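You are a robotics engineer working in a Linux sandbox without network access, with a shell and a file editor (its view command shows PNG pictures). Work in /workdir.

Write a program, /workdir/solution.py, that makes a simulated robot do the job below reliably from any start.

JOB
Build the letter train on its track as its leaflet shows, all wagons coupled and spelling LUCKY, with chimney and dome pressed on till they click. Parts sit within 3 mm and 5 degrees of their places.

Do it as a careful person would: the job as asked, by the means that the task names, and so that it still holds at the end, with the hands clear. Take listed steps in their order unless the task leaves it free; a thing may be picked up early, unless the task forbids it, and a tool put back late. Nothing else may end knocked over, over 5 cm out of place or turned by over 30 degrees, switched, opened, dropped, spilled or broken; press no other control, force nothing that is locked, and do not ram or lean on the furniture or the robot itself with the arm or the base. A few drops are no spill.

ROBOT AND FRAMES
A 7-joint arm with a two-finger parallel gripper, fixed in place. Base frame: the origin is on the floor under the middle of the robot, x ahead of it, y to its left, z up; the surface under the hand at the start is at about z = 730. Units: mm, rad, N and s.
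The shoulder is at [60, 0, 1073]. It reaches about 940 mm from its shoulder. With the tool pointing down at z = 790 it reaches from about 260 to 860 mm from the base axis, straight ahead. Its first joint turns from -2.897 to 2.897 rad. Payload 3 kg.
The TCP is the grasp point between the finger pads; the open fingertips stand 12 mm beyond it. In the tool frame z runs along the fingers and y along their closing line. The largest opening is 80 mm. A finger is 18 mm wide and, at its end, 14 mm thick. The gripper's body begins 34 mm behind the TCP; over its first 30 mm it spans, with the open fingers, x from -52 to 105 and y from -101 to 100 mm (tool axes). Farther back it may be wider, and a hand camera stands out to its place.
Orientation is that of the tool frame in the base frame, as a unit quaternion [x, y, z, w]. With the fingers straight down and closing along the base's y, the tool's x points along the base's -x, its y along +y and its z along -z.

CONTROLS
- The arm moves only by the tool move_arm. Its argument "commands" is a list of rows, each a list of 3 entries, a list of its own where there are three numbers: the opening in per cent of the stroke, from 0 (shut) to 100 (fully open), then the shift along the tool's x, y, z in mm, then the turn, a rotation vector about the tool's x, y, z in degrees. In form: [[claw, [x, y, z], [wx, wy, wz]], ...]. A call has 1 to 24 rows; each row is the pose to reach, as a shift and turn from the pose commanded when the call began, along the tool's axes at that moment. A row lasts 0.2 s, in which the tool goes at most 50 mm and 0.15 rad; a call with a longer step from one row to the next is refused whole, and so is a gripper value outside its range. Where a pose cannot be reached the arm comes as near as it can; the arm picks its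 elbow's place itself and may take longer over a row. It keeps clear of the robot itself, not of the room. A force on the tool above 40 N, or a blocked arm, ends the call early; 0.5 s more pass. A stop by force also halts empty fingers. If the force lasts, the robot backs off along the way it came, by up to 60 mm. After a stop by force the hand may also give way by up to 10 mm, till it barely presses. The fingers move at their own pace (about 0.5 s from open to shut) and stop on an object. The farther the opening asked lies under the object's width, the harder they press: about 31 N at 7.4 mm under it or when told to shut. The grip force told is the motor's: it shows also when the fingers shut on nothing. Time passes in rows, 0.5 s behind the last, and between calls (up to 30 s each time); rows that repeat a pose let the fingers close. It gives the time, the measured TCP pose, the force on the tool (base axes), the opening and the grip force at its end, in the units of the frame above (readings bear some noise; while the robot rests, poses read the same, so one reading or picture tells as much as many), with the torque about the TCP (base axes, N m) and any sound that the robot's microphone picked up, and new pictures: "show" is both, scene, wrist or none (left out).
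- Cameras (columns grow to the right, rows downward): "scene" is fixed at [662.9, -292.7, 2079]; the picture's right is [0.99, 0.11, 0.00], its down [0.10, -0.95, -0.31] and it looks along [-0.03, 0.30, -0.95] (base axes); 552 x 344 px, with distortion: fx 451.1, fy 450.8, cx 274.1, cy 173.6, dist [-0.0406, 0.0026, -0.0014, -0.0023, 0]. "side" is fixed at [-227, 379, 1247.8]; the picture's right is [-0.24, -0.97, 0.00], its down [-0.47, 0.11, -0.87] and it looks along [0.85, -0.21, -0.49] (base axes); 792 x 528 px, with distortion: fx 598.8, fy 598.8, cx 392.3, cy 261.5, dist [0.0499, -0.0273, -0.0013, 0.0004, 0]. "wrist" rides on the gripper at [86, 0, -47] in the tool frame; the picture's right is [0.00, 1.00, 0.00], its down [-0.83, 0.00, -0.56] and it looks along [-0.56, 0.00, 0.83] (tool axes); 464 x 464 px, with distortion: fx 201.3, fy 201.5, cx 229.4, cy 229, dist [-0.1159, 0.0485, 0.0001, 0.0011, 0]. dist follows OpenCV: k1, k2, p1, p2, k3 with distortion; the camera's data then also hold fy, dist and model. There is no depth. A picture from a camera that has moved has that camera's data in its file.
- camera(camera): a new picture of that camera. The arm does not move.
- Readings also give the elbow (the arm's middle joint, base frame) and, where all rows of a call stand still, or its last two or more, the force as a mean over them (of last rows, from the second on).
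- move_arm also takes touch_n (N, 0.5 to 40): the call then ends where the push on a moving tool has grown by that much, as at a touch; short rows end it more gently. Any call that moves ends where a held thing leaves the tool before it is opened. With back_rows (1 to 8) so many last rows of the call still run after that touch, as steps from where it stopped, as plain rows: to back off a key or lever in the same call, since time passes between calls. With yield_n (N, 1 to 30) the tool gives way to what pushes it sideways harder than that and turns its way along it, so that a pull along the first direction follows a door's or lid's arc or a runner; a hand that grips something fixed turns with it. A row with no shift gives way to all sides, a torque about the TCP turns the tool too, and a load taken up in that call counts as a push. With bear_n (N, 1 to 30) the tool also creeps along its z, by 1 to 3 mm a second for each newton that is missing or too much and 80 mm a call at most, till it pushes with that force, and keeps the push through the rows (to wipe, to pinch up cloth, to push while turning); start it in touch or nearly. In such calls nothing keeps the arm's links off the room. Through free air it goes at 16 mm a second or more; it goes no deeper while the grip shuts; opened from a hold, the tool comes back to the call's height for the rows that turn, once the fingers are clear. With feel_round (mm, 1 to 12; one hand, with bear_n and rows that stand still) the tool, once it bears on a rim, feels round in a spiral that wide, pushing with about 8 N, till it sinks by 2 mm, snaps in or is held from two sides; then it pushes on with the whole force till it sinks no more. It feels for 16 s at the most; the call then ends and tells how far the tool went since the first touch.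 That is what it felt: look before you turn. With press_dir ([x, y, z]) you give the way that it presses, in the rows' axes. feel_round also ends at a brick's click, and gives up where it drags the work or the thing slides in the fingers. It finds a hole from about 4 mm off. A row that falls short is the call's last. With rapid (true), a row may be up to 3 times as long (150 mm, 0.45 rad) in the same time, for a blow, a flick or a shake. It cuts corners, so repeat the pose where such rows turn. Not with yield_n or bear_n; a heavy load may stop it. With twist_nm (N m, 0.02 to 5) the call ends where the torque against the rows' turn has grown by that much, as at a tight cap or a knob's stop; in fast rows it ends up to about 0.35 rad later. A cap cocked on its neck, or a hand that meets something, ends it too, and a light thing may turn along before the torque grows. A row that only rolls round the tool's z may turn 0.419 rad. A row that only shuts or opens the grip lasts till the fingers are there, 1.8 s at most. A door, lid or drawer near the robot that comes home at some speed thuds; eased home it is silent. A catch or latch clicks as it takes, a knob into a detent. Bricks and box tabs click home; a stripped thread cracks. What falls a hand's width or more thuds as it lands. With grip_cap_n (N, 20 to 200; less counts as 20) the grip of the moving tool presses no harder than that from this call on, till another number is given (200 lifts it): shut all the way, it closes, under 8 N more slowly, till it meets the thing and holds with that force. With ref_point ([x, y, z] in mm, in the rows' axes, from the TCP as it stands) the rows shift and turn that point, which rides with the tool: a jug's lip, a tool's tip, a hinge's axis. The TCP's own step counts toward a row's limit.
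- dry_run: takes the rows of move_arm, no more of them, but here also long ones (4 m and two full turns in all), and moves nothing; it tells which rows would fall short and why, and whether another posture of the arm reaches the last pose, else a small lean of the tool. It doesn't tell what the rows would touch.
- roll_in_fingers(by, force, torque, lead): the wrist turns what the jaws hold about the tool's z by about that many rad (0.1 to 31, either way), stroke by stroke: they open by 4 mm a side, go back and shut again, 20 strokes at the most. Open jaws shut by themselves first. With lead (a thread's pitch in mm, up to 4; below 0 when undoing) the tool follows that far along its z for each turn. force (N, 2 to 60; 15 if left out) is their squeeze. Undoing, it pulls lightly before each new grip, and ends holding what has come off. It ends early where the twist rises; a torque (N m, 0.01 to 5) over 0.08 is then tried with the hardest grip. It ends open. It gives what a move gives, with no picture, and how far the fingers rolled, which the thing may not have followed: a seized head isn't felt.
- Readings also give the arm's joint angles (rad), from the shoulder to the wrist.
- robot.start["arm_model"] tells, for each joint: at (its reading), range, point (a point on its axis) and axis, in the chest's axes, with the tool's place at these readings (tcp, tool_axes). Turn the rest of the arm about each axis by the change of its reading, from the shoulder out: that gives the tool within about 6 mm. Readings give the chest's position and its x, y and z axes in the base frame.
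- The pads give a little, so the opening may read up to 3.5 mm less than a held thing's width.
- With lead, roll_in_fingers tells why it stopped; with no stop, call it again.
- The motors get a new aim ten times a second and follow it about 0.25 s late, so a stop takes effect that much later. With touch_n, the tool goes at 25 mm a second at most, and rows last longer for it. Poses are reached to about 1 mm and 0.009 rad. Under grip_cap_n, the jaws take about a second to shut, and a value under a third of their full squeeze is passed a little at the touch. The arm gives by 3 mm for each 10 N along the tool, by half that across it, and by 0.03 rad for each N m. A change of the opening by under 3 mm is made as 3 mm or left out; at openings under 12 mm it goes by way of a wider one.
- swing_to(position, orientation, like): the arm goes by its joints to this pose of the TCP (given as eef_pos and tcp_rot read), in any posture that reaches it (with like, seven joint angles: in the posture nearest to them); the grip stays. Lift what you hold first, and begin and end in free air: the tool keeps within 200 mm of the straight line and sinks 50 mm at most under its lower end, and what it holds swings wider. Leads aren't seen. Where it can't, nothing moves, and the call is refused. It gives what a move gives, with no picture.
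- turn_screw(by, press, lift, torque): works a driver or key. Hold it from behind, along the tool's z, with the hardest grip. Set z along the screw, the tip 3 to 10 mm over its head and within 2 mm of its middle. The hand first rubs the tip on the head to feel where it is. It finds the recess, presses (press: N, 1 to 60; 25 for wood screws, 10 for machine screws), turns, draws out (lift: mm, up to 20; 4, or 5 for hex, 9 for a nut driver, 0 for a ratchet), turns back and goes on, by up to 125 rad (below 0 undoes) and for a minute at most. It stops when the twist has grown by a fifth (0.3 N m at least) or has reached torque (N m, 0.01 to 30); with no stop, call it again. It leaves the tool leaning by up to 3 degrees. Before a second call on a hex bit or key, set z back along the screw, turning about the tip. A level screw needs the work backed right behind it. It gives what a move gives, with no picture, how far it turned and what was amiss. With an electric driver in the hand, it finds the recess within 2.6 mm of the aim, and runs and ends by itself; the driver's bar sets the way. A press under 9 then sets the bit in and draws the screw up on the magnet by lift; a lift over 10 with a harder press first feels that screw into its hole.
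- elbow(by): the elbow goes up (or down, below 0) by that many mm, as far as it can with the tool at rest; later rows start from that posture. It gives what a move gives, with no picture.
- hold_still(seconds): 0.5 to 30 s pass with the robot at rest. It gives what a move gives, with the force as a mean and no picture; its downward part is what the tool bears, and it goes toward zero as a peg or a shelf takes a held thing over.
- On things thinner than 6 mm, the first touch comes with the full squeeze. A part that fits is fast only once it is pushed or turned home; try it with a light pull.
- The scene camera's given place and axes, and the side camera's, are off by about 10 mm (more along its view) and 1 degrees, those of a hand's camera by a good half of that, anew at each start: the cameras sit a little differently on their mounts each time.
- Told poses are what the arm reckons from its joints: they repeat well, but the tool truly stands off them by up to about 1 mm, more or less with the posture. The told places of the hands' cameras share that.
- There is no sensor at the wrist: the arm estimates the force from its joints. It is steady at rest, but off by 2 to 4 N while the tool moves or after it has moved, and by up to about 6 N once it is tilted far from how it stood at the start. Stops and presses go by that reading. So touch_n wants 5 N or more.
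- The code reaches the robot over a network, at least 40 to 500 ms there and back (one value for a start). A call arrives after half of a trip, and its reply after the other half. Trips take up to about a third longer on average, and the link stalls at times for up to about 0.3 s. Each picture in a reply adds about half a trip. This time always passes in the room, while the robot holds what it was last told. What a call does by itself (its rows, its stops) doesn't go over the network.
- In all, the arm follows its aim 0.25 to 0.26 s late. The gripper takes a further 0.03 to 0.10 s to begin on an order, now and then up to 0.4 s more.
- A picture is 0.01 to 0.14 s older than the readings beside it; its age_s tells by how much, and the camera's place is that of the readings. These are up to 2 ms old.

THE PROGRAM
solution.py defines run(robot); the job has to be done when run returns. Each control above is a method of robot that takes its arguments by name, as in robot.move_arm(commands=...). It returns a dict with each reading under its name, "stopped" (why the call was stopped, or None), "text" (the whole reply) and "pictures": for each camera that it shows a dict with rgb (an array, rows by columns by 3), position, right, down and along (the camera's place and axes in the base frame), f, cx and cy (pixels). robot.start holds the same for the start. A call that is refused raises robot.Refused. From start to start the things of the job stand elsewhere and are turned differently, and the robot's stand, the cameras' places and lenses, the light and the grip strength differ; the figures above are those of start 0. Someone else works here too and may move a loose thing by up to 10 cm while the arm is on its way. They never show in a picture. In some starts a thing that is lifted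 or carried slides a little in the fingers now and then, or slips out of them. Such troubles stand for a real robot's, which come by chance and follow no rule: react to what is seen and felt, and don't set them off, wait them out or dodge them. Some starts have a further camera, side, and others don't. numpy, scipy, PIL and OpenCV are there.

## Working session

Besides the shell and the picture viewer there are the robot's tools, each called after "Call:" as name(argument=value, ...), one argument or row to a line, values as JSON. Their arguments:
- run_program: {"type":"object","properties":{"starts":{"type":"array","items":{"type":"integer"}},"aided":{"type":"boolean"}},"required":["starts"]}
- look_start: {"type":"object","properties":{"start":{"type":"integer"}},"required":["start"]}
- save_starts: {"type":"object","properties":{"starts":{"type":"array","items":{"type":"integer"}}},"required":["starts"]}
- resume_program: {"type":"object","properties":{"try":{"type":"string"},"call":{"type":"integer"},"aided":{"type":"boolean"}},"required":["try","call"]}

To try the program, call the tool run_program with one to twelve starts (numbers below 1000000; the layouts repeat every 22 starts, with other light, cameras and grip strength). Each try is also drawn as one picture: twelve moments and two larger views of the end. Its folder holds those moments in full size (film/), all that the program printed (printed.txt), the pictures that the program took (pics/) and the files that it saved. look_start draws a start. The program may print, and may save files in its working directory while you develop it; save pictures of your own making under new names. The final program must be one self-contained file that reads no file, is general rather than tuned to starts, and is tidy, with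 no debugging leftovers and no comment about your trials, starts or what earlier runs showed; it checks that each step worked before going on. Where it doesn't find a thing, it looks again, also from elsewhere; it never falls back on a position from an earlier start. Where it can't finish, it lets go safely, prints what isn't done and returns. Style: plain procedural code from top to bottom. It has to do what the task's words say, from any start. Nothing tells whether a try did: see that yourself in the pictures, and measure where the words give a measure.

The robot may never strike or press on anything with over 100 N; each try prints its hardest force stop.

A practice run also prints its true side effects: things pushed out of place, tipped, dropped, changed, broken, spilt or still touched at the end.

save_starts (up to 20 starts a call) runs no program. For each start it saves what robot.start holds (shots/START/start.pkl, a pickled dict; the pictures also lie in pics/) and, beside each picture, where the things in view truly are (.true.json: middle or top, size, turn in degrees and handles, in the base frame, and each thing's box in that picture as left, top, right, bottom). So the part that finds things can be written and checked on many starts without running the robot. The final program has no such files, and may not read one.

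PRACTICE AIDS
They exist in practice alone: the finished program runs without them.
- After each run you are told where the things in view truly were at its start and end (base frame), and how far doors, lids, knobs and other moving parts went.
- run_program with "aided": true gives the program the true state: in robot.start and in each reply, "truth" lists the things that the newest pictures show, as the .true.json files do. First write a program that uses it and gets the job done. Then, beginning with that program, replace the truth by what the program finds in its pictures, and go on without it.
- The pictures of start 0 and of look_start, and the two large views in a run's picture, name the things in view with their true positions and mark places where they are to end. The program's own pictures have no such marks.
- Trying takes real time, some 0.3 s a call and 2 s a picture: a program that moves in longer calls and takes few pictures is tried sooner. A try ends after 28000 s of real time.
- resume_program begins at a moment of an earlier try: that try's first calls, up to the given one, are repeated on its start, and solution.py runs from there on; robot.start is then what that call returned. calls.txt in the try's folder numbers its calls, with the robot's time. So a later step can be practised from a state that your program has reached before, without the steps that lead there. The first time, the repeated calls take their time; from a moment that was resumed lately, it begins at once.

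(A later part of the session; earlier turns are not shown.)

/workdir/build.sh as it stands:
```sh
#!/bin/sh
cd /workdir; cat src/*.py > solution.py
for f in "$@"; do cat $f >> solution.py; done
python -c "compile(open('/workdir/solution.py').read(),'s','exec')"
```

```bash
cd /workdir; awk '/^== wagon /{c++} c==1' runs/033_start406/log.txt | cut -c1-200 | head -100
```

```text
== wagon #69 t187 real 511
  examine wagon #69
    travel True [0.3 0.2] q [-0.04  0.66 -0.    1.77 -0.04  0.69  1.04] now [ 0.71  0.93 -0.88  1.72  0.85  0.9   0.53]
    refit wagon pic28x3 m539 p0.95 s1.08 e0.77 [0.02 0.03 0.25] [ 0.2  0.  -0. ]
   -> True [727.2 -36.5 760.6] up [-0.    0.01  1.  ] [0.02 0.02 0.26] [ 0.2  0.  -0. ]
  plan wagon cost 2.6 y[ 0. -1.  0.] z[ 0.  0. -1.] at[ 0.   0.  16.9] w45.4 o54 tw0 lean 0 q[-0.06  0.81 -0.    1.71 -0.01  0.62 -0.71] places 1 0.2s
  pick #75
    refit wagon pic29x1 m477 p0.93 s0.87 e0.82 [-0.25 -0.45 -0.36] [-0.4 -0.1 -0.2]
    settle 3 [-0.31 -0.34  0.22] 0.14
    #82 t220 move_arm z762.6 F[0.6 1.4 0.3] w54.1  
   -> True width 45.6 for 45.4
    refit wagon pic30x1 m294 p0.97 s0.65 e0.68 [-0.12 -0.23  0.2 ] [0.3 0.  0.2]
  in hand True [ 0.12 -0.32  0.21] [-0.3  0.   0.2]
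  place track [-84.   0.  18.] up[-0. -0.  1.] lean 0 q[ 0.61  0.77  0.    1.76  0.    0.6  -1.71]
  lower #85
      refit wagon pic31x1 m249 p0.82 s0.53 e0.72 [-0.17 -0.02  0.3 ] [0.1 0.  0.2]
    in hand True [0.03 0.27 0.09] [ 0.2  0.  -0. ]
      refit wagon pic32x1 m291 p0.88 s0.63 e0.74 [-0.19 -0.03  0.43] [-0.  -0.2  0.2]
    in hand True [0.08 0.03 0.13] [ 0.1 -0.2  0.1]
    refit track pic32x1 m1663 p0.50 s0.44 e1.13 [-0.01 -0.23  0.12] [-0. -0. -0.]
    refit track pic32x1 m1663 p0.50 s0.44 e1.13 [-0.01 -0.23  0.12] [-0. -0. -0.]
    refit chassis pic32x1 m39 p0.00 s0.00 e0.83 [-0.33  0.07  0.07] [-0.2 -0.2  0.6]
    settle 1 [ 0.04  0.23 -0.28] 0.4
    #92 t240 move_arm z767.5 F[0.7 0.5 1.5] w45.6 stopped in row 8: the force on the tool changed by as much a 
      refit wagon pic33x1 m279 p0.87 s0.65 e0.70 [-0.13  0.21  0.43] [ 0.  -0.2  0.2]
    in hand True [-0.04  0.21  0.  ] [-0.1 -0.1 -0. ]
    refit track pic33x1 m1708 p0.50 s0.46 e1.12 [-0.    0.08  0.21] [-0. -0.  0.]
    refit track pic33x1 m1708 p0.50 s0.46 e1.12 [-0.    0.08  0.21] [-0. -0.  0.]
    refit chassis pic33x1 m38 p-0.00 s0.00 e0.78 [-0.18 -0.12  0.06] [-0.1  0.1 -0. ]
    settle 1 [0.1  0.05 0.04] 0.46
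    #96 t248 move_arm z767.9 F[ 1.5 -0.1 -0.3] w45.6 stopped in row 8: the force on the tool changed by as much a 
      refit wagon pic34x1 m286 p0.88 s0.65 e0.71 [-0.17 -0.07  0.44] [-0.1 -0.2  0.2]
    in hand True [ 0.02 -0.25  0.01] [0.1 0.1 0.1]
    refit track pic34x1 m1705 p0.50 s0.46 e1.13 [-0.01 -0.19 -0.3 ] [-0. -0.  0.]
    refit track pic34x1 m1705 p0.50 s0.46 e1.13 [-0.01 -0.19 -0.3 ] [-0. -0.  0.]
    refit chassis pic34x1 m38 p-0.00 s0.00 e0.78 [ 0.29 -0.26 -0.21] [-0.1 -0.1  0.6]
    settle 3 [-0.1   0.05  0.37] 0.19
    #102 t259 move_arm z767.8 F[1.6 0.3 0.1] w45.6 stopped in row 8: the force on the tool changed by as much a 
      refit wagon pic35x1 m286 p0.87 s0.64 e0.72 [-0.1   0.22  0.39] [-0.1 -0.5  0.1]
    in hand True [ 0.03  0.29 -0.05] [ 0.  -0.4 -0.1]
    refit track pic35x1 m1689 p0.50 s0.47 e1.10 [-0.04  0.2   0.16] [-0.  0. -0.]
    refit track pic35x1 m1689 p0.50 s0.47 e1.10 [-0.04  0.2   0.16] [-0.  0. -0.]
    refit chassis pic35x1 m33 p-0.00 s0.00 e0.74 [-0.02 -0.29  0.01] [-0.  -0.1  0.3]
    settle 2 [ 0.13  0.24 -0.14] 0.17
    #107 t267 move_arm z769.3 F[ 2.1 -0.3  0.7] w45.6 stopped in row 8: the force on the tool changed by as much a 
      refit wagon pic36x1 m220 p0.92 s0.68 e0.46 [-1.02 -0.07  0.38] [0.1 3.3 0.1]
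    in hand True [-0.28 -0.32  0.53] [ 0.1  6.6 -0.1]
    refit track pic36x1 m1591 p0.48 s0.43 e1.14 [-0.02 -0.28 -0.03] [-0. -0.  0.]
    refit track pic36x1 m1591 p0.48 s0.43 e1.14 [-0.02 -0.28 -0.03] [-0. -0.  0.]
    refit chassis pic36x1 m34 p0.00 s0.00 e0.94 [-0.15 -0.07 -0.05] [-0.1 -0.1  1.2]
    settle 4 [-0.01 -0.1   0.32] 0.13
    #114 t280 move_arm z767.4 F[ 0.3 -0.8  0.7] w45.6 stopped in row 8: the force on the tool changed by as much a 
      refit wagon pic37x1 m323 p0.94 s0.69 e0.73 [ 0.43 -0.06 -0.51] [ 0.  -0.2  0. ]
    in hand True [-0.31 -0.07 -0.54] [-0.  -0.2  0. ]
    refit track pic37x1 m1807 p0.55 s0.44 e1.17 [-0.   -0.06 -0.11] [-0. -0.  0.]
    refit track pic37x1 m1807 p0.55 s0.44 e1.17 [-0.   -0.06 -0.11] [-0. -0.  0.]
    refit chassis pic37x1 m61 p0.88 s0.04 e1.12 [ 1.12 -0.38  0.  ] [ 0.1  0.1 -2. ]
    settle 2 [0.11 0.15 0.14] 0.51
    #119 t289 move_arm z767.5 F[-0.2 -0.5  1.2] w45.6 stopped in row 8: the force on the tool changed by as much a 
      refit wagon pic38x1 m314 p0.94 s0.70 e0.71 [ 0.21  0.18 -0.2 ] [ 0.  -0.1  0. ]
    in hand True [0.16 0.24 0.32] [0.  0.1 0. ]
    refit track pic38x1 m1809 p0.55 s0.45 e1.16 [-0.    0.06  0.1 ] [-0.  0. -0.]
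    refit track pic38x1 m1809 p0.55 s0.45 e1.16 [-0.    0.06  0.1 ] [-0.  0. -0.]
    refit chassis pic38x1 m60 p0.85 s0.04 e1.10 [0.38 0.24 0.18] [ 0.  -0.  -0.1]
    settle 3 [-0.09 -0.1  -0.16] 0.14
    #125 t300 move_arm z765.1 F[0.9 0.2 4.3] w45.6  
   -> True [2.96 0.11 1.53] [ 0. -0.  0.]
  #126 t301 move_arm z765.2 F[ 2.4 -1.2  5.5] w45.6  
  #127 t302 move_arm z765.2 F[3.  0.1 2.8] w45.6  
  drawn 3.1 0.5
  let_go #127
  examine wagon #129
    refit wagon pic41x3 m514 p0.88 s0.99 e0.83 [ 0.12  0.06 -1.86] [-0.2  0.1 -0.1]
   -> True [593.9 377.6 761.5] up [ 0. -0.  1.] [ 0.12  0.06 -1.86] [-0.2  0.1 -0.1]
  refit track pic41x3 m3865 p0.82 s0.63 e1.03 [-0.36  0.24 -0.19] [0. 0. 0.]
  refit track pic41x3 m3865 p0.82 s0.63 e1.03 [-0.36  0.24 -0.19] [0. 0. 0.]
== done [ 1.03 -0.07 -0.  ] [-0.   0.  -0.1]
```

```bash
cd /workdir/dev; python pv.py /workdir/runs/033_start405 205 206 207 210 213 214 -o; awk '/^== C /{c++} c==2' ../runs/033_start405/log.txt | cut -c1-200 | head -40; grep REVIEW ../runs/033_start405/log.txt | cut -c1-400
```

```text
== C #810 t1615 real 2158
  examine C #810
    travel True [1.2 0.3] q [-0.07  1.04 -0.01  1.05 -0.32  0.9   1.15] now [ 0.35  1.19 -0.77  1.04  0.53  0.93  0.82]
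    refit C pic239x3 m270 p1.00 s0.87 e0.60 [-0.14  0.3  -0.12] [ 0.1 -0.4  0.1]
   -> True [862.6 -91.2 768.4] up [0. 0. 1.] [-0.15  0.3  -0.12] [ 0.1 -0.5  0.1]
  plan C cost 2.8 y[ 0. -1.  0.] z[ 0.26  0.   -0.97] at[-1.7  0.  50.9] w13.7 o23 tw0 lean 15 q[-0.08  1.1  -0.01  1.09 -0.24  0.75 -2.29] places 1 0.4s
  pick #817
    refit C pic240x1 m229 p1.00 s0.69 e0.70 [-0.48 -0.1   0.27] [ 0.1  0.8 -0.2]
    settle 1 [ 0.23 -0.08  0.46] 0.25
    #822 t1651 move_arm z797.9 F[-0.2 -0.8  1.8] w22.3  
   -> True width 13.5 for 13.7
    refit C pic241x1 m106 p1.00 s0.51 e0.39 [ 0.43 -0.34 -0.24] [-0.  -0.4 -0.2]
  in hand True [-0.03 -0.32 -0.27] [ 0.1 -0.4 -0.2]
  place wagon [ 0.  0. 28.] up[-0. -0.  1.] lean 15 q[ 0.35  0.75 -0.01  1.64 -0.37  0.67 -1.72]
  lower #825
      refit C pic242x1 m119 p0.95 s0.48 e0.51 [ 0.38 -0.45 -0.15] [-0.  -0.4 -0.2]
    in hand True [ 0.01 -0.09  0.1 ] [ 0.  0. -0.]
      refit C pic243x1 m112 p0.95 s0.47 e0.48 [ 0.31 -0.3  -0.06] [-0.2 -0.5 -0.1]
    in hand True [0.2  0.25 0.13] [ 0.1 -0.2  0.1]
    refit track pic243x1 m1952 p0.69 s0.38 e0.96 [ 0.    0.22 -0.24] [-0.  0. -0.]
    refit wagon pic243x1 m277 p0.74 s0.45 e0.83 [-0.35  0.14 -0.09] [-0.   0.1  0.1]
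    settle 1 [-0.03  0.04  0.41] 0.35
    #831 t1667 move_arm z826.7 F[-1.9 -0.7  4.4] w13.5  
   -> True [0.05 0.45 0.41] [-0.   0.1 -0.2]
  #832 t1668 move_arm z826.5 F[ 0.6 -1.3  3.8] w13.5  
  drawn 0.7 -0.2
  let_go #832
  examine C #834
    refit C pic246x3 m268 p0.98 s0.88 e0.60 [ 0.52 -0.37  0.53] [-0.  -0.1  0.3]
   -> True [733.8 212.3 797.6] up [ 0. -0.  1.] [ 0.52 -0.37  0.53] [-0.  -0.1  0.3]
  refit track pic246x3 m2225 p0.68 s0.47 e0.80 [-0.04 -0.1  -0.12] [-0.1 -0.  -0. ]
  rolled wagon by 0.8 to 0.6 0.5s
  refit wagon pic246x3 m180 p0.78 s0.43 e0.54 [ 0.11 -0.12  0.05] [ 0.2 -0.2 -0.7]
== done [-0.17  0.21 -0.  ] [-0.   0.   0.3]
== K #841 t1680 real 2224
  examine K #841
    refit K pic249x3 m254 p0.99 s0.89 e0.55 [-0.14 -0.3   0.38] [-0.2 -0.   0. ]
   -> True [664.3 106.  768.5] up [ 0. -0.  1.] [-0.14 -0.3   0.38] [-0.2 -0.   0. ]
  plan K cost 1.8 y[ 0. -1.  0.] z[ 0.  0. -1.] at[ 0.   0.  24.3] w13.7 o23 tw0 lean 0 q[ 0.17  0.67 -0.    1.94 -0.01  0.53 -2.18] places 1 0.9s
  pick #847
REVIEW chassis [ 0.9 -0.3 -0. ] | wagon [ 0.3  0.2 -0. ] | wagon [ 1.4  0.6 -0. ] | wagon [ 1.  0. -0.] | wagon [ 1.3  0.1 -0. ] | wagon [ 0.8  0.3 -0. ] | boiler [ 1.1 -0.  -0. ] | cab [ 0.2  0.8 -0. ] | roof [-0.   0.5 -0. ] | chimney [-0.9  0.4  0. ] | dome [-0.9  0.3  0. ] | L [-0.3  0.4 -0. ] | U [ 0.2  0.  -0. ] | C NO [ 306.2 -121.4  -28.6] | K NO [ -50.  -124.   -28.8] | Y NO [ -52.1 -125.
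REVIEW chassis [1.2 0.  0. ] | wagon [0.1 0.6 0. ] | wagon [1.1 0.7 0. ] | wagon [0.4 0.1 0. ] | wagon [1.3 0.  0. ] | wagon [0.7 0.6 0. ] | boiler [ 0.4 -0.5  0. ] | cab [-0.4  0.2 -0. ] | roof [ 0.1  0.6 -0. ] | chimney [-0.4  0.5 -0. ] | dome [-0.4  0.4 -0. ] | L [-0.4  0.2 -0. ] | U [ 0.   0.2 -0. ] | C [-0.3 -0.  -0. ] | K [0.2 0.2 0. ] | Y [-0.4  0.2 -0. ]
```

View /tmp/v.png

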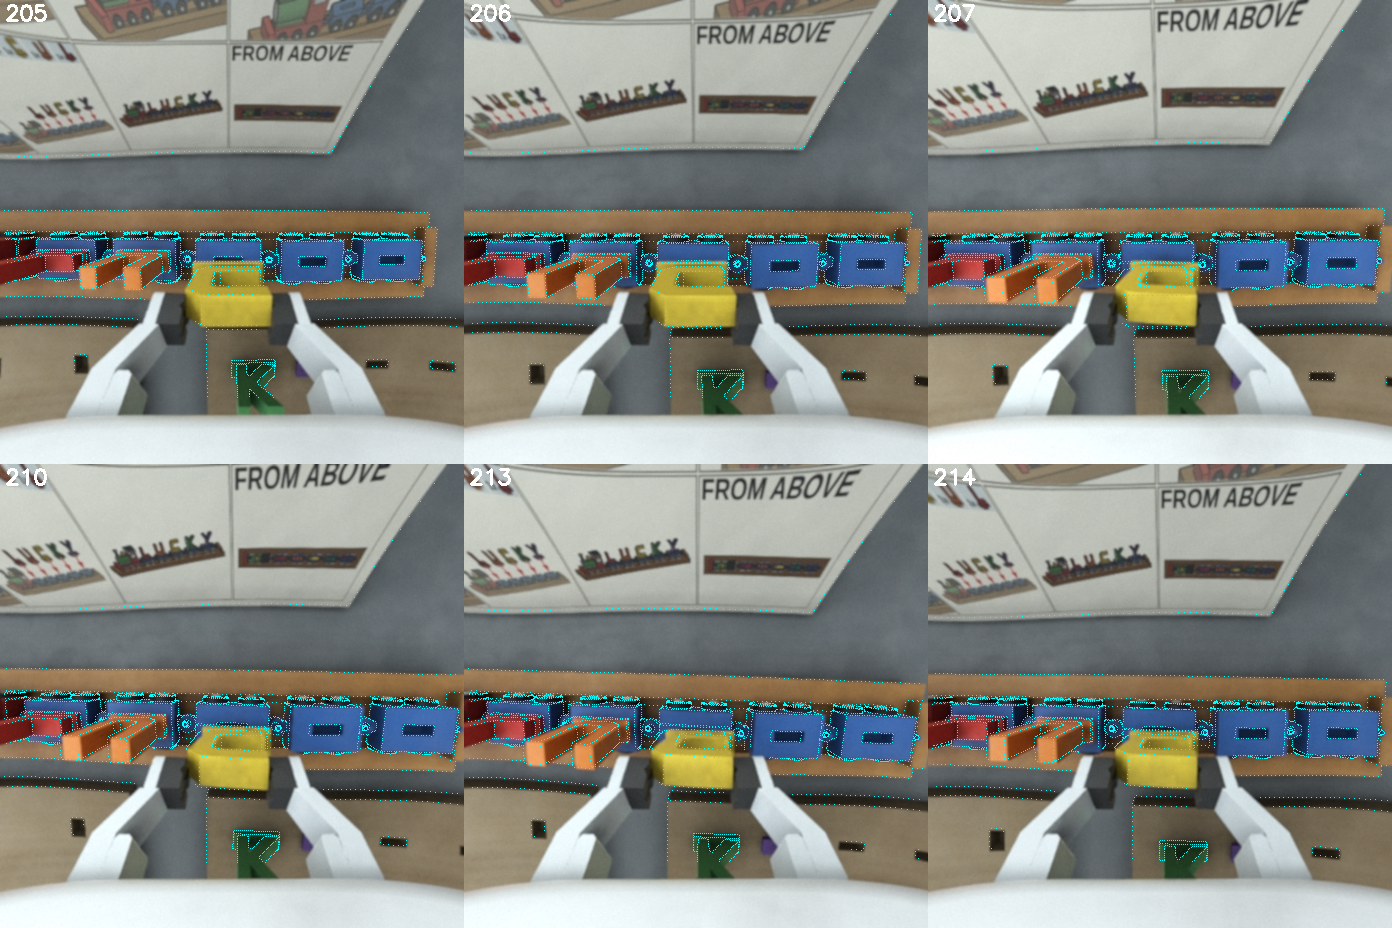

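```bash
cd /workdir; cat src/b_models.py src/c1_camera.py src/c2_colour.py
```

```text
# ---------------------------------------------------------------- solid models

DIRECTIONS = np.array([(np.sqrt(1 - z * z) * np.cos(2.39996 * i), np.sqrt(1 - z * z) * np.sin(2.39996 * i), z)
                       for i, z in enumerate(np.linspace(-.996, .996, 260))])


def loft(rings, paint=None):
    """The convex solid through a series of outlines."""
    rings = np.array(rings, float)
    levels, count = rings.shape[:2]
    following = np.roll(rings, -1, 1)
    walls = unit(np.cross(following[1:] - rings[:-1], rings[1:] - following[:-1]))
    caps = unit(np.cross(rings, following).sum(1)[[0, -1]])
    normals = np.vstack([caps[:1], walls.reshape(-1, 3), caps[1:]])
    anchors = np.vstack([rings[0, :1], rings[:-1].reshape(-1, 3), rings[-1, :1]])
    normals *= np.sign(((anchors - rings.mean((0, 1))) * normals).sum(1))[:, None]
    walls = normals[1:-1].reshape(levels - 1, count, 3)
    bands = np.concatenate([np.tile(normals[0], (1, count, 1)), walls, np.tile(normals[-1], (1, count, 1))])
    around = np.stack([rings, following, bands[:-1], bands[1:]], 2).reshape(-1, 4, 3)
    along = np.stack([rings[:-1], rings[1:], walls, np.roll(walls, 1, 1)], 2).reshape(-1, 4, 3)
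    return Bag(corners=rings.reshape(-1, 3), planes=np.c_[normals, -(normals * anchors).sum(1)],
               edges=np.vstack([around, along]), paint=paint, flat=False)


def rect(x0, x1, y0, y1, z):
    return [(x0, y0, z), (x1, y0, z), (x1, y1, z), (x0, y1, z)]


def box(x0, x1, y0, y1, z0, z1, paint=None):
    return loft([rect(x0, x1, y0, y1, z0), rect(x0, x1, y0, y1, z1)], paint)


def circle(centre, axis, radius, count=12):
    angle = 2 * np.pi * np.arange(count)[:, None] / count
    spokes = np.cos(angle) * np.roll(axis, 1) + np.sin(angle) * np.roll(axis, 2)
    return np.array(centre) + radius * (1 + 3.3 / count ** 2) * spokes


def lathe(centre, axis, profile, paint=None, count=20):
    return loft([circle(centre + height * axis, axis, radius, count) for height, radius in profile], paint)


def patch(outline, normal, paint):
    """A mark on a face: a window, a hub, or the mouth of a hole."""
    outline = np.array(outline, float)
    solid = loft([outline - .02 * normal, outline + .02 * normal], paint)
    normals = np.tile(normal, (len(outline), 1))
    solid.edges, solid.flat = np.stack([outline, np.roll(outline, -1, 0), normals, normals], 1), True
    return solid


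def plug(x, y, depth):
    return loft([rect(1.5 - x, x - 1.5, 1.5 - y, y - 1.5, -depth), rect(-x, x, -y, y, 2.4 - depth),
                 rect(-x, x, -y, y, 0)])


def peg(x, radius, foot, top):
    return lathe((x, 0, 0), Z, [(foot, radius), (top - 1, radius), (top, radius - .8)], count=16)


def depth_outside(model, points):
    """About how far each point lies outside the model; negative within it."""
    beyond = points @ model.planes[:, :3].T + model.planes[:, 3]
    return np.maximum.reduceat(beyond, model.starts, axis=-1).min(-1)


def cast(model, origins, rays):
    """How far along each ray the model begins (inf at a miss), and at which of its planes."""
    normals = model.planes[:, :3].astype(np.float32)
    beyond = np.atleast_2d(origins).astype(np.float32) @ normals.T + model.planes[:, 3].astype(np.float32)
    rate = np.atleast_2d(rays).astype(np.float32) @ normals.T
    rate[np.abs(rate) < 1e-6] = 1e-6
    crossing = -beyond / rate
    entries = np.where(rate < 0, crossing, -1e9)
    enter = np.maximum.reduceat(entries, model.starts, axis=1)
    leave = np.minimum.reduceat(np.where(rate > 0, crossing, 1e9), model.starts, axis=1)
    depth = np.where((enter < leave) & (leave > 0), enter, np.inf).min(1)
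    return depth, (entries == depth[:, None]).argmax(1)


def sample_skin(model, spacing):
    """Evenly spread points on the model, with their normals, paints and areas."""
    found = []
    for axis in range(3):
        counts = np.ceil((model.high - model.low) / spacing).astype(int)
        counts[axis] = 1
        cells = (model.high - model.low) / counts
        origins = model.low + (grid(*map(np.arange, counts)) + .5) * cells
        for way in (np.eye(3)[axis], -np.eye(3)[axis]):
            depth, plane = cast(model, origins - 600 * way, way)
            normals = model.planes[plane, :3]
            keep = np.isfinite(depth) & (np.abs(normals).argmax(1) == axis)
            found.append(((origins[keep] + (depth[keep, None] - 600) * way), normals[keep],
                          model.paints[plane[keep]], cells.prod() / cells[axis] / np.abs(normals[keep, axis])))
    return Bag(**dict(zip(("points", "normals", "paints", "areas"), map(np.concatenate, zip(*found)))))


def sample_edges(model, solids, spacing):
    """Points on the edges that can show in a picture, with the normals on either side."""
    edges = np.vstack([solid.edges for solid in solids])
    flat = np.concatenate([[solid.flat] * len(solid.edges) for solid in solids])
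    span = length(edges[:, 1] - edges[:, 0])
    counts = np.maximum(np.round(span / spacing), 1).astype(int)
    which = np.repeat(np.arange(len(edges)), counts)
    part = np.concatenate([(np.arange(count) + .5) / count for count in counts])[:, None]
    start, end, left, right = edges[which].transpose(1, 0, 2)
    points, tangents = start + part * (end - start), unit(end - start)
    across = np.cross(tangents, left)
    buried = sum(depth_outside(model, points + .15 * (np.cos(a) * left + np.sin(a) * across)) < 0
                 for a in (np.arange(12) + .37) * np.pi / 6)
    sharp = (left * right).sum(1) < .87
    keep = np.where(flat[which], buried < 9, np.where(sharp, (buried != 6) & (buried < 11), buried <= 6))
    return Bag(points=points[keep], tangents=tangents[keep], left=left[keep], right=right[keep],
               sharp=(sharp | flat[which])[keep], share=(span / counts)[which][keep])


def sample_aspects(model, count):
    """For each direction of DIRECTIONS: the area that the model shows, and points that fill it evenly."""
    scatter = (.5 + np.arange(3 * count)[:, None] * (.7548776662, .5698402910)) % 1
    areas, points, paints = [], [], []
    for way in DIRECTIONS:
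        across = np.linalg.svd(way[None])[2][1:]
        outline = model.corners @ across.T
        low, size = outline.min(0), np.ptp(outline, axis=0)
        origins = (low + scatter * size) @ across + 600 * way
        depth, plane = cast(model, origins, -way)
        hits = np.flatnonzero(np.isfinite(depth))
        areas.append(size.prod() * len(hits) / len(scatter))
        hits = np.resize(hits, count)
        points.append(origins[hits] - depth[hits, None] * way)
        paints.append(model.paints[plane[hits]])
    return Bag(areas=np.array(areas), points=np.array(points, np.float32), paints=np.array(paints))


def join(paint, solids):
    corners = np.vstack([solid.corners for solid in solids])
    paints = [PAINTS.index(solid.paint or paint) for solid in solids]
    low, high = corners.min(0), corners.max(0)
    return Bag(paint=PAINTS.index(paint), corners=corners, low=low, high=high, middle=(low + high) / 2,
               radius=length(corners - (low + high) / 2).max(), planes=np.vstack([solid.planes for solid in solids]),
               starts=np.cumsum([0] + [len(solid.planes) for solid in solids[:-1]]),
               paints=np.repeat(paints, [len(solid.planes) for solid in solids]),
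               hulls=[solid.corners for solid, paint in zip(solids, paints) if paint >= BLACK])


def assemble(paint, solids, spacing=2.0, twins=(0,), flat=False, tenon=None, slots=()):
    """A model of several solids. twins are the turns about z that leave it the same.

    A flat thing stays level on the table, and is known by the table around it too.
    A tenon is given by its half length, half width and depth.
    """
    solids = solids + ([plug(*tenon)] if tenon else [])
    model = join(paint, solids)
    model.tenon, model.slots, model.grips = tenon and tenon[:2], slots, None
    model.flat, model.twins, model.round = flat, frame(rotation=turn(Z, np.array(twins))), len(twins) > 2
    model.edges = sample_edges(model, solids, spacing)
    model.skin = sample_skin(model, 1.8)
    model.probes = sample_skin(model, np.sqrt(model.skin.areas.sum() / 420))
    (x0, y0, _), (x1, y1, _) = model.low - 25, model.high + 25
    model.aspects = sample_aspects(join(paint, solids + [box(x0, x1, y0, y1, -1, 0, "table")] * flat), 400 if flat else 128)
    return model


def running_gear(half, axles):
    """Body, wheels and coupling pin of a vehicle; x points to the rear, and z = 0 is under the wheels."""
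    solids = [box(-half, half, -18, 18, 9, 27.7), box(half, half + 13.8, -5, 5, 9, 12.2), peg(half + 9, 2.5, 12.2, 22)]
    for x, side in grid(axles, (-1, 1)):
        solids.append(lathe((x, 0, 10.9), side * Y, [(18, 10.8), (22.1, 10.8), (22.7, 10.2)], "black"))
        solids.append(patch(circle((x, side * 22.7, 10.9), Y, 4), side * Y, "pale"))
    return solids


def letter(paint, outlines, twins=(0,)):
    """A letter on its foot plate; it reads from -y, and z = 0 is under the plate."""
    strokes = [loft([[(x, y, z) for x, z in outline] for y in (-6.87, 6.87)]) for outline in outlines]
    return assemble(paint, [box(-23, 23, -9, 9, 0, 4.5)] + strokes, twins=twins, tenon=(12, 4, 10))


def make_models():
    def bar(x0, x1, z0, z1):
        return [(x0, z0), (x1, z0), (x1, z1), (x0, z1)]

    def mirrored(outlines):
        return outlines + [[(-x, z) for x, z in outline] for outline in outlines]

    def board(half, slots):
        mouths = [patch(rect(x - dx - .3, x + dx + .3, 50.7 - dy, 51.3 + dy, BOARD_TOP), Z, "black")
                  for x, (dx, dy) in slots]
        return assemble("board", [box(-half, half, -95, 95, 0, BOARD_TOP)] + mouths, 5, flat=True, slots=slots)

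    top, any_turn = 52.6, np.arange(0, 360, 15)
    mouth = patch(circle((0, 0, 0), Z, 3.5), -Z, "black")
    arch = [(-23.9, 0)] + [(23.9 * y, 12.6 - 5.2 * y * y) for y in np.linspace(-1, 1, 11)] + [(23.9, 0)]
    crown = [(11.4 + 8 * np.sin(a), 8.5 * np.cos(a) ** .86) for a in np.radians([0, 20, 40, 60, 80])]
    return {
        "track": assemble("wood", [
            box(-271.8, 271.8, -45, 45, 1.8, DECK), box(-248.4, -235.3, -29.6, 29.6, DECK, 44.9, "red"),
            box(257, 268.5, -29.5, 29.5, DECK, 32.7), patch(rect(-235.3, 245.8, 17, 24, DECK), Z, "wood"),
            patch(rect(-235.3, 245.8, -24, -17, DECK), Z, "wood")], 4, flat=True),
        "engine board": board(160, [(-92, (15, 6)), (10, (7, 10)), (99, (7, 10))]),
        "letter board": board(190, [(x, (12, 4)) for x in range(-140, 141, 70)]),
        "leaflet": assemble("pale", [loft([[(x, 0, 0), (x, 141, 263), (x, 143, 262), (x, 2.5, 0)] for x in (-212, 212)]),
                                     box(-212, 212, 2, 140, 0, 2)], 6, flat=True),
        "chassis": assemble("red", running_gear(50.9, (-33, 0, 33)) + [
            patch(rect(-35.3, -4.7, -6.3, 6.3, 27.7), Z, "red"),
            patch(rect(23.7, 38.3, -10.3, 10.3, 27.7), Z, "red")]),
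        "wagon": assemble("blue", running_gear(28, (-15, 15)) + [
            lathe((-37, 0, 0), Z, [(14, 7.25), (19, 7.25)]), box(-32, -28, -4.1, 4.1, 14, 19),
            patch(circle((-37, 0, 19), Z, 3.2), Z, "blue"), patch(rect(-12.3, 12.3, -4.3, 4.3, 27.7), Z, "blue")]),
        "boiler": assemble("green", [
            lathe((0, 0, 19.9), X, [(-30, 17), (30, 17)], count=32), box(-27.75, 27.75, -10.65, 10.65, 0, 10),
            box(-27.75, 27.75, -8, 8, 28, 37.5), peg(-18.2, 3.2, 37.5, 46), peg(10.7, 3.2, 37.5, 46),
            lathe((0, 0, 19.9), X, [(-30, 14.5), (-31, 14.5), (-32.6, 8.3)], "pale", 24)], tenon=(15, 6, 10)),
        "cab": assemble("red", [
            box(-17.85, 17.85, -18.85, 18.85, 0, 51.7), patch(rect(-7.3, 7.3, -10.3, 10.3, 51.7), Z, "red")] + [
            patch([(x, side * 18.85, z) for x, z in bar(-11.2, 11.2, 25.5, 44.3)], side * Y, "pale")
            for side in (-1, 1)], twins=(0, 180), tenon=(7, 10, 10)),
        "roof": assemble("black", [loft([[(x, y, z) for y, z in arch] for x in (-20.9, 20.9)])],
                         twins=(0, 180), tenon=(7, 10, 8)),
        "chimney": assemble("black", [
            lathe((0, 0, 0), Z, [(0, 7.35), (19, 7.35)], count=24),
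            lathe((0, 0, 0), Z, [(19, 7.35), (26.7, 10.3), (29, 10.3)], count=24), mouth], 1.5, any_turn),
        "dome": assemble("yellow", [lathe((0, 0, 0), Z, [(0, 8.5)] + crown, count=24), mouth], 1.5, any_turn),
        "L": letter("red", [bar(-16.7, -5.1, 4.5, top), bar(-5.1, 18.9, 4.5, 15.3)]),
        "U": letter("orange", [[(-12, 4.5), (12, 4.5), (6, 15.6), (-6, 15.6)]] + mirrored([
            [(9.1, 18.7), (19.9, 12.7), (19.9, top), (9.1, top)],
            [(6, 15.6), (12, 4.5), (19.9, 12.7), (9.1, 18.7)]]), (0, 180)),
        "C": letter("yellow", [
            [(-11, 4.5), (19, 4.5), (19, 15.3), (-5, 15.3)], [(-11, 4.5), (-5, 15.3), (-8, 18.3), (-19, 12.5)],
            [(-19, 12.5), (-8, 18.3), (-8, 38.9), (-19, 44.6)], [(-19, 44.6), (-8, 38.9), (-5, 41.9), (-11, top)],
            [(-5, 41.9), (19, 41.9), (19, top), (-11, top)]]),
        "K": letter("green", [bar(-18.7, -8.1, 4.5, top), [(-10, 15.4), (19.7, top), (5.9, top), (-10, 31.5)],
                              [(7.7, 4.5), (22.7, 4.5), (-10, 37.8), (-10, 24.8)]]),
        "Y": letter("purple", [bar(-5.8, 5.8, 4.5, 24.8)] + mirrored([
            [(5.8, 24.8), (21.8, top), (9, top), (0, 35.2), (0, 24.8)]]), (0, 180)),
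    }


# ---------------------------------------------------------------- pictures

def make_view(picture):
    axes = np.c_[picture["right"], picture["down"], picture["along"]]
    told = frame(picture["position"], Rotation.from_matrix(axes).as_matrix())
    image = cv2.GaussianBlur(picture["rgb"].astype(np.float32), (0, 0), .6)
    return Bag(told=told, pose=told, image=image, size=np.array(image.shape[1::-1]),
               focal=np.array([picture["f"], picture["fy"]]), centre=np.array([picture["cx"], picture["cy"]]),
               distortion=np.array(picture["dist"], float))


def project(view, points):
    """Pixels of points given in the camera's frame."""
    depth = np.maximum(points[..., 2], 1e-3)
    x, y = np.clip(points[..., 0] / depth, -2, 2), np.clip(points[..., 1] / depth, -2, 2)
    k1, k2, p1, p2 = view.distortion[:4].tolist()
    square = x * x + y * y
    factor = 1 + square * (k1 + k2 * square) + 2 * (p1 * y + p2 * x)
    return np.stack([x * factor + p2 * square, y * factor + p1 * square], -1) * view.focal + view.centre


def rays_of(view, pixels):
    """Lines of sight through pixels, in the camera's frame."""
    rays = np.ones(pixels.shape[:-1] + (3,))
    rays[..., :2] = (pixels - view.centre) / view.focal
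    for _ in range(5):
        rays[..., :2] += (pixels - project(view, rays)) / view.focal
    return unit(rays)


def look_up(image, pixels, outside=0):
    """The image's values at pixels, interpolated."""
    flat = pixels.reshape(-1, 2).astype(np.float32)
    flat = np.resize(flat, (len(flat) // 1024 + 1, 1024, 2))
    values = cv2.remap(image, flat, None, cv2.INTER_LINEAR, borderMode=cv2.BORDER_CONSTANT, borderValue=outside)
    return values.reshape((-1,) + image.shape[2:])[:pixels.size // 2].reshape(pixels.shape[:-1] + image.shape[2:])


def chroma_of(image):
    logs = np.log(image + 4)
    return logs[..., [0, 2]] - logs[..., 1:2]


def find_white(views):
    """The colour cast of a camera: the chroma that its grey pixels gather at."""
    chroma = np.vstack([chroma_of(view.image[::4, ::4]).reshape(-1, 2) for view in views])
    white = np.zeros(2)
    for radius in (.2, .14, .1, .08, .07):
        near = chroma[length(chroma - white) < radius]
        white = near.mean(0) if len(near) else white
    return white


def label_pixels(view, white):
    """Tells each pixel's paint by its hue and depth of colour; greys by how bright they are in their surroundings."""
    chroma = chroma_of(view.image) - white
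    hue, depth = np.degrees(np.arctan2(chroma[..., 1], chroma[..., 0])), length(chroma)
    labels = np.select(
        [depth < .13, (hue > -86) & (hue < -32) & (depth < .41), (hue > -71) & (hue < -32) & (depth < np.where(hue < -65, .55, .76)),
         depth < .27, hue < -175, hue < -108, hue < -65, hue < -32, hue < 25, hue < 95],
        [GREY, BOARD, WOOD, GREY, BLUE, GREEN, YELLOW, ORANGE, RED, PURPLE], BLUE).astype(np.uint8)
    light = np.log(view.image[..., 1] + 4) - np.select([labels == BOARD, labels == WOOD], [.23, .34], 0)
    usable = ((labels <= WOOD) & ~view.hidden)[::4, ::4]
    coarse = light[::4, ::4].astype(np.float32)
    usual = np.median(coarse[usable]) if usable.any() else 4.7
    around = np.full_like(coarse, usual)
    for _ in range(2):
        weight = (usable & (np.abs(coarse - around) < .35)).astype(np.float32)
        around = (cv2.GaussianBlur(coarse * weight, (0, 0), 8) + .02 * usual) / (cv2.GaussianBlur(weight, (0, 0), 8) + .02)
    light -= cv2.resize(around, light.shape[::-1])
    labels[(labels == GREY) & (light < -.36) | (light < -1.1) & (depth < .45)] = BLACK
    labels[(depth < .25) & (light > .3)] = PALE
    labels[view.hidden] = UNKNOWN
    view.labels = labels


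def agreement(paint):
    """What a pixel of each label says for or against that paint being there."""
    says = np.full(12, -.4 if paint > PALE else 0, np.float32)
    says[[GREY, BOARD, WOOD, PALE]] = -1
    says[BLACK], says[UNKNOWN], says[paint] = -.3, 0, 1
    for one, other, value in ((ORANGE, WOOD, -.3), (WOOD, ORANGE, .5), (WOOD, BOARD, -.5), (PALE, GREY, -.3),
                              (BLACK, GREY, -.6), (GREY, BLACK, 0), (GREY, PALE, 0), (GREY, BOARD, -.6)):
        if paint == one:
            says[other] = value
    return says


def draw_hulls(mask, view, pose, hulls):
    for corners in hulls:
        points = apply(inverse(view.pose) @ pose, corners)
        if (points[:, 2] > .35 * length(points)).all():
            cv2.fillConvexPoly(mask, cv2.convexHull(np.round(project(view, points)).astype(np.int32)), 1)


def gather_evidence(views, model, others, place=None):
    """Per view, maps of the evidence for each of the model's paints, leaving out what the others explain.

    If the model's place is given, others of another colour that stand behind it count against it.
    """
    paints = np.unique(model.aspects.paints)
    evidence = []
    for view in views:
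        taken, eye = np.zeros(view.labels.shape, np.uint8), view.pose[:3, 3]
        for other in others:
            if place is None or model.paint in other.model.paints or length(middle_of(other) - eye) < length(place - eye) + 8:
                draw_hulls(taken, view, other.pose, other.model.hulls)
        labels = np.where(cv2.dilate(taken, np.ones((4, 4))), UNKNOWN, view.labels)
        maps = np.vstack([cv2.GaussianBlur(agreement(paint)[labels], (0, 0), 1) for paint in paints])
        offsets = np.zeros(len(PAINTS))
        offsets[paints] = np.arange(len(paints)) * view.size[1]
        evidence.append(Bag(view=view, maps=maps, offsets=offsets))
    return evidence


def read_evidence(item, points, paints):
    pixels = project(item.view, points)
    inside = (points[..., 2] > 20) & (pixels > 0).all(-1) & (pixels < item.view.size - 1).all(-1)
    pixels[..., 1] += item.offsets[paints]
    return look_up(item.maps, pixels) * inside


def rate(model, poses, evidence):
    """For each pose: the area of its silhouettes that shows the right paint, less that which doesn't."""
    total = np.zeros(len(poses))
    for item in evidence:
        seen = (inverse(item.view.pose) @ poses).astype(np.float32)
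        toward = -(apply(seen, model.middle)[:, None] @ seen[:, :3, :3])[:, 0]
        aspect = (toward @ DIRECTIONS.T).argmax(1)
        points = model.aspects.points[aspect] @ np.swapaxes(seen[:, :3, :3], 1, 2) + seen[:, None, :3, 3]
        total += read_evidence(item, points, model.aspects.paints[aspect]).mean(1) * model.aspects.areas[aspect]
    return total / max(len(evidence), 1)


def off_table(model, poses):
    """Lifts those of the poses that would sink into the table."""
    lowest = (poses[..., 2, :3] @ model.corners.T).min(-1) + poses[..., 2, 3]
    return poses if model.flat else shifted(poses, np.maximum(TABLE - 1 - lowest, 0)[..., None] * Z)


def climb(model, poses, evidence, stages):
    """Improves the best of the poses by random steps; a stage is (poses kept, step in mm, step in degrees)."""
    random = np.random.default_rng(0)
    free, poses = (1, 1, 0, 0, 0, 1) if model.flat else 1, off_table(model, poses)
    scores = np.concatenate([rate(model, poses[first:first + 2000], evidence) for first in range(0, len(poses), 2000)])
    for keep, shift, degrees in stages:
        best = np.argsort(-scores)[:keep]
        poses, scores = poses[best], scores[best]
        for _ in range(3):
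            steps = random.normal(size=(4, len(poses), 6)) * np.repeat((shift, np.radians(degrees)), 3) * free
            steps[0, :, 3:], steps[1, :, :3] = 0, 0
            tried = off_table(model, poses @ frame(model.middle) @ twist(steps) @ frame(-model.middle))
            rated = rate(model, tried.reshape(-1, 4, 4), evidence).reshape(4, -1)
            pick = rated.argmax(0), np.arange(len(poses))
            better = rated[pick] > scores
            poses[better], scores[better] = tried[pick][better], rated[pick][better]
    order = np.argsort(-scores)
    return poses[order], scores[order]
```

```bash
cd /workdir; ./build.sh; wc solution.py; awk 'length>120' solution.py | wc -l; awk 'length>130 {print NR": "length}' solution.py; python - <<'E'
import ast,re,collections
s=open('/workdir/solution.py').read();t=ast.parse(s)
names=collections.Counter(re.findall(r'[A-Za-z_]\w*',s))
for n in t.body:
    if isinstance(n,ast.FunctionDef) and names[n.name]<2: print('unused fn',n.name)
    if isinstance(n,ast.Assign):
        for x in ast.walk(n.targets[0]):
            if isinstance(x,ast.Name) and names[x.id]<2: print('unused const',x.id)
    if isinstance(n,(ast.Import,ast.ImportFrom)):
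        for a in n.names:
            if names[a.asname or a.name]<2: print('unused import',a.name)
for f in ast.walk(t):
    if isinstance(f,ast.FunctionDef):
        st={x.id for x in ast.walk(f) if isinstance(x,ast.Name) and isinstance(x.ctx,ast.Store)}|{a.arg for a in f.args.args}
        ld={x.id for x in ast.walk(f) if isinstance(x,ast.Name) and isinstance(x.ctx,ast.Load)}
        if st-ld-{'_'}: print(f.name,'unused',st-ld-{'_'})
E
grep -n "open(\|pickle\|truth\|print(" solution.py; grep -n -i "start\b.*[0-9]\|layout\|trial\|run " solution.py | grep '#\|"""'
```

```text
  2261  14498 115128 solution.py
29
386: 133
1180: 131
1355: 131
2074: 135
unused fn run
2210:        print("Not done: the track is not back in its place.")
2254:            print("The track, the boards or the leaflet could not be found.")
2256:        print("The robot refused a move:", refusal)
2261:    print("Not done: " + ", ".join(undone) if undone else "The train is built.")
```

```bash
cd /workdir/dev; cat q2.py; cat rv.py | head -30; awk 'length>120 {print FILENAME":"FNR": "$0}' ../src/*.py | cut -c1-175
```

```text
from common import *
def make_cell(s):
    d=pickle.load(open(f'/workdir/dev/cells/cell{s}.pkl','rb'));st=pickle.load(open(f'/workdir/shots/{s}/start.pkl','rb'))
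    cell=Bag(things=[Bag(name=n,model=M[n],pose=p,seated=False,last_seen=None,doubtful=False,latched=False,seat=None) for n,p in d['things']],held=None,table=TABLE,arm=make_arm(st),hand=make_hand(),bench=d['bench'],shunned=[],models=M,clicked=False);note(cell,st)
    return cell
lean=lambda t:int(np.degrees(np.arccos(np.clip(-t[2,2],-1,1))))
def sim(cell,part,seat,off=None):
    txt=part.name+':'
    for hop in range(6):
        if part.pose is None: return txt+'NOPOSE'
        maps=map_room(cell,[part]);p=plan_move(cell,part,seat,maps,off)
        if (p is None or p.cost>22) and seat and hop<3:
            B=blockers(cell,part,p);txt+='blocked{'+' '.join(sim(cell,b,None,middle_of(part)) for b in B)+'}'
            if B: continue
        if p is None: txt+='FAIL';break
        pl=choose_place(cell,part,p,p.grip,maps)
        if pl is None: txt+=f'BLIND t{p.pick.twists} {p.grip.poses[0,:3,3].round()} {p.cost:.0f}';break
        new=pl.base.pose@pl.offset
        txt+=f"{'xyz'[np.abs(p.grip.poses[0,:3,1]).argmax()]}{lean(p.pick.tools)}{'t%d'%round(p.pick.twists) if p.pick.twists else ''}/{lean(new@p.grip.poses[0])}({p.cost:.0f})"
        part.pose=new if pl.asked is seat else poses_of([p.places[pl.asked.settles+(seat is not None)]])[0]
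        if pl.asked is seat or seat is None: break
        txt+=f">[{'slot' if pl.entry else round(new[2,2],1)}]"
    return txt
if __name__=='__main__':
  only=[a for a in sys.argv[1:] if not a.isdigit()]
  for s in [int(a) for a in sys.argv[1:] if a.isdigit()]:
    cell=make_cell(s);t0=time.time();o=[]
    track=cell.things[0];sh=needed_shift(cell,track)
    if sh.any():
        o.append(f'shift{sh[:2]}')
        for p in in_the_way(cell,track,sh): o.append('aside '+sim(cell,p,None))
        track.pose=track.pose@frame(sh)
    for part in list_steps(cell):
        target=seat=part.seat
        if not only or part.name in only:
            if part.name=='wagon': take_easiest(cell,part)
            txt=sim(cell,part,target)
            if '>' in txt or 'FAIL' in txt or 'NOPOSE' in txt or 'BLIND' in txt or only or 't' in txt.split(':')[1] or part.model.round: o.append(txt)
        part.pose=seat.base.pose@seat.offset;part.seated=True
    print(s,round(time.time()-t0),'s',' '.join(o),flush=True)
# render model scene: rv.py S:NAME[:k] ... -> /tmp/v.png  (top view round the part, bench axes)
from q2 import *
def render(cell,centre,half,n=330,elev=90,az=0,extra=()):
    B=cell.bench[:3,:3]@turn(Z,az)@turn(X,90-elev)
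    uv=grid(np.linspace(half,-half,n),np.linspace(-half,half,n))
    org=centre+np.c_[uv[:,1],uv[:,0],np.full(len(uv),600)]@B.T;ray=-B[:,2]
    best=(org[:,2]-TABLE)/-ray[2];col=np.tile([150.,150,150],(len(uv),1))
    for m,pose in [(t.model,t.pose) for t in placed(cell)]+list(extra):
        o=apply(inverse(pose),org);r=pose[:3,:3].T@ray
        near=np.flatnonzero(length(np.cross(m.middle-o,r))<m.radius)
        for i in range(0,len(near),20000):
            k=near[i:i+20000];d,pl=cast(m,o[k],r);hit=d<best[k]+.01;k=k[hit];best[k]=d[hit]
            nrm=m.planes[pl[hit],:3]@pose[:3,:3].T
            col[k]=(COL[m.paints[pl[hit]]]*.8+45)*(.6+.4*np.abs(nrm@unit((.3,.2,1))))[:,None]
    return col.reshape(n,n,3).clip(0,255).astype(np.uint8)
if __name__=='__main__':
    ims=[]
    for a in sys.argv[1:]:
        s,n,*k=a.split(':');cell=make_cell(int(s))
        if n=='all': im=render(cell,apply(cell.bench,(0,-100,0)),600,660);
        else: im=render(cell,middle_of(named(cell,n)[int(k[0]) if k else 0]),130)
        cv2.putText(im,a,(5,20),0,.6,(255,255,255),2);ims.append(im)
    c=min(len(ims),4 if ims[0].shape[0]<400 else 2)
    while len(ims)%c: ims.append(ims[0]*0)
    cv2.imwrite('/tmp/v.png',np.vstack([np.hstack(ims[i:i+c]) for i in range(0,len(ims),c)]))
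../src/b_models.py:160:     model.aspects = sample_aspects(join(paint, solids + [box(x0, x1, y0, y1, -1, 0, "table")] * flat), 400 if flat else 128)
../src/b_models.py:202:         "leaflet": assemble("pale", [loft([[(x, 0, 0), (x, 141, 263), (x, 143, 262), (x, 2.5, 0)] for x in (-212, 212)]),
../src/c2_colour.py:21:         [depth < .13, (hue > -86) & (hue < -32) & (depth < .41), (hue > -71) & (hue < -32) & (depth < np.where(hue < -65, .55, .76)),
../src/c2_colour.py:31:         around = (cv2.GaussianBlur(coarse * weight, (0, 0), 8) + .02 * usual) / (cv2.GaussianBlur(weight, (0, 0), 8) + .02)
../src/c2_colour.py:68:             if place is None or model.paint in other.model.paints or length(middle_of(other) - eye) < length(place - eye) + 8:
../src/c4_find.py:70:                 more_matrix, more_vector, lever = edge_equations(view, things[number].model, things[number].pose, index, reach)
../src/c4_find.py:137:     shown = rate(model, pose[None], [Bag(view=item.view, maps=np.abs(item.maps), offsets=item.offsets) for item in evidence])[0]
../src/c4_find.py:177:     grounded = [frame((*upright[:2, 3], height), upright[:3, :3]) for height in (TABLE - model.low[2], TABLE + BOARD_TOP)]
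../src/d_arm.py:78:     z, across, deep = grid((12, 9, 5, 1, -3, -6, -10, -15, -20, -24, -34), np.linspace(-1, 1, 5), np.linspace(0, 1, 4)).T
../src/d_arm.py:224:     return [*line(cell.tool, across[0], 30), across[0], *thin_out(across, stride), across[-1], *line(across[-1], goal, 30), goal]
../src/d_arm.py:278:         if length(np.cross(apply(cell.tool, point) - apply(goal, point), away)) < within and gap(cell.tool, goal)[1] < .8:
../src/e_look.py:73:     return fit is not None and fit.paint < 0 and (fit.shown > .3 and fit.edges < .45 or fit.shown > .15 and fit.edges < .3)
../src/e_look.py:127:         return sum(edge_support(part.model, part.pose, near, placed(cell, part))[0] for part, near in zip(parts, nearby)) - abs(by)
../src/f_plan.py:52:     return tools[..., 2, 3] + 12 * tools[..., 2, 2] - 9 * np.abs(tools[..., 2, 0]) - (openings / 2 + 14) * np.abs(tools[..., 2, 1])
../src/f_plan.py:56:     """Of grips from one direction: a spread of the firm ones and of the slim ones, and the firmest for each two rests."""
../src/f_plan.py:116:     return np.minimum(finger_room(cell, heights, tools, openings, step), headroom(heights, tools, cell.hand.body[::step]))
../src/f_plan.py:253:         return Bag(grip=some(grips, [best]), pick=some(pick, best), cost=total[best], places=places, remaining=remaining)
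../src/f_plan.py:267:     points = np.vstack([hand_points(cell, plan.pick.openings), apply(inverse(plan.grip.poses[0]), part.model.probes.points)])
../src/g_work.py:43:     firm, loose = (lever.T @ stiffness(*errors) @ lever for errors in (((.8, .8, .8), (1, 1.5, 1)), ((4, .8, 4), (3, 12, 3))))
../src/g_work.py:147:     for missed, (along, aside) in enumerate(((0, 0), (0, 0), (1.4, 0), (-1.4, 0), (0, 1.2), (0, -1.2), (2.8, 0), (-2.8, 0))):
../src/g_work.py:186:     crowding = sum(map_heights(cell, part.model.radius + margin)[map_cells(spots)] - spots[:, 2] for margin in (6, 16, 30))
../src/g_work.py:217:             place = choose_place(cell, part, Bag(places=parkings, remaining=[-p.entry / 4 for p in parkings]), grip, maps)
../src/h_track.py:46:         place = np.array(edge) * (1, 1, 0) + Z * height - way * ((tips @ way).max() + 6) - across * (tips @ across).mean()
../src/h_track.py:50:             if all(headroom(heights, poses, points).min() > 1.5 for heights, poses in zip(maps, np.split(tools, (1, 2)))):
../src/i_job.py:12:     """Whether a part is that near its seat, and coupled. A vehicle may have rolled a little, as it is trued up later."""
../src/i_job.py:45:     (wagon.pose, wagon.last_seen), (easiest.pose, easiest.last_seen) = (easiest.pose, easiest.last_seen), (wagon.pose, wagon.last_seen)
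../src/i_job.py:132:     """Where a vehicle has rolled from its place, draws it back by the nearest letter. False if there is no need or no way.
../src/i_job.py:151:     """Fits the parts that don't sit yet and looks the train over, for as long as that brings it on. True if it is whole."""
../src/i_job.py:185:     """The parts in the leaflet's order. Each is given its seat: what it sits on, where, and how far it is lowered in."""
```

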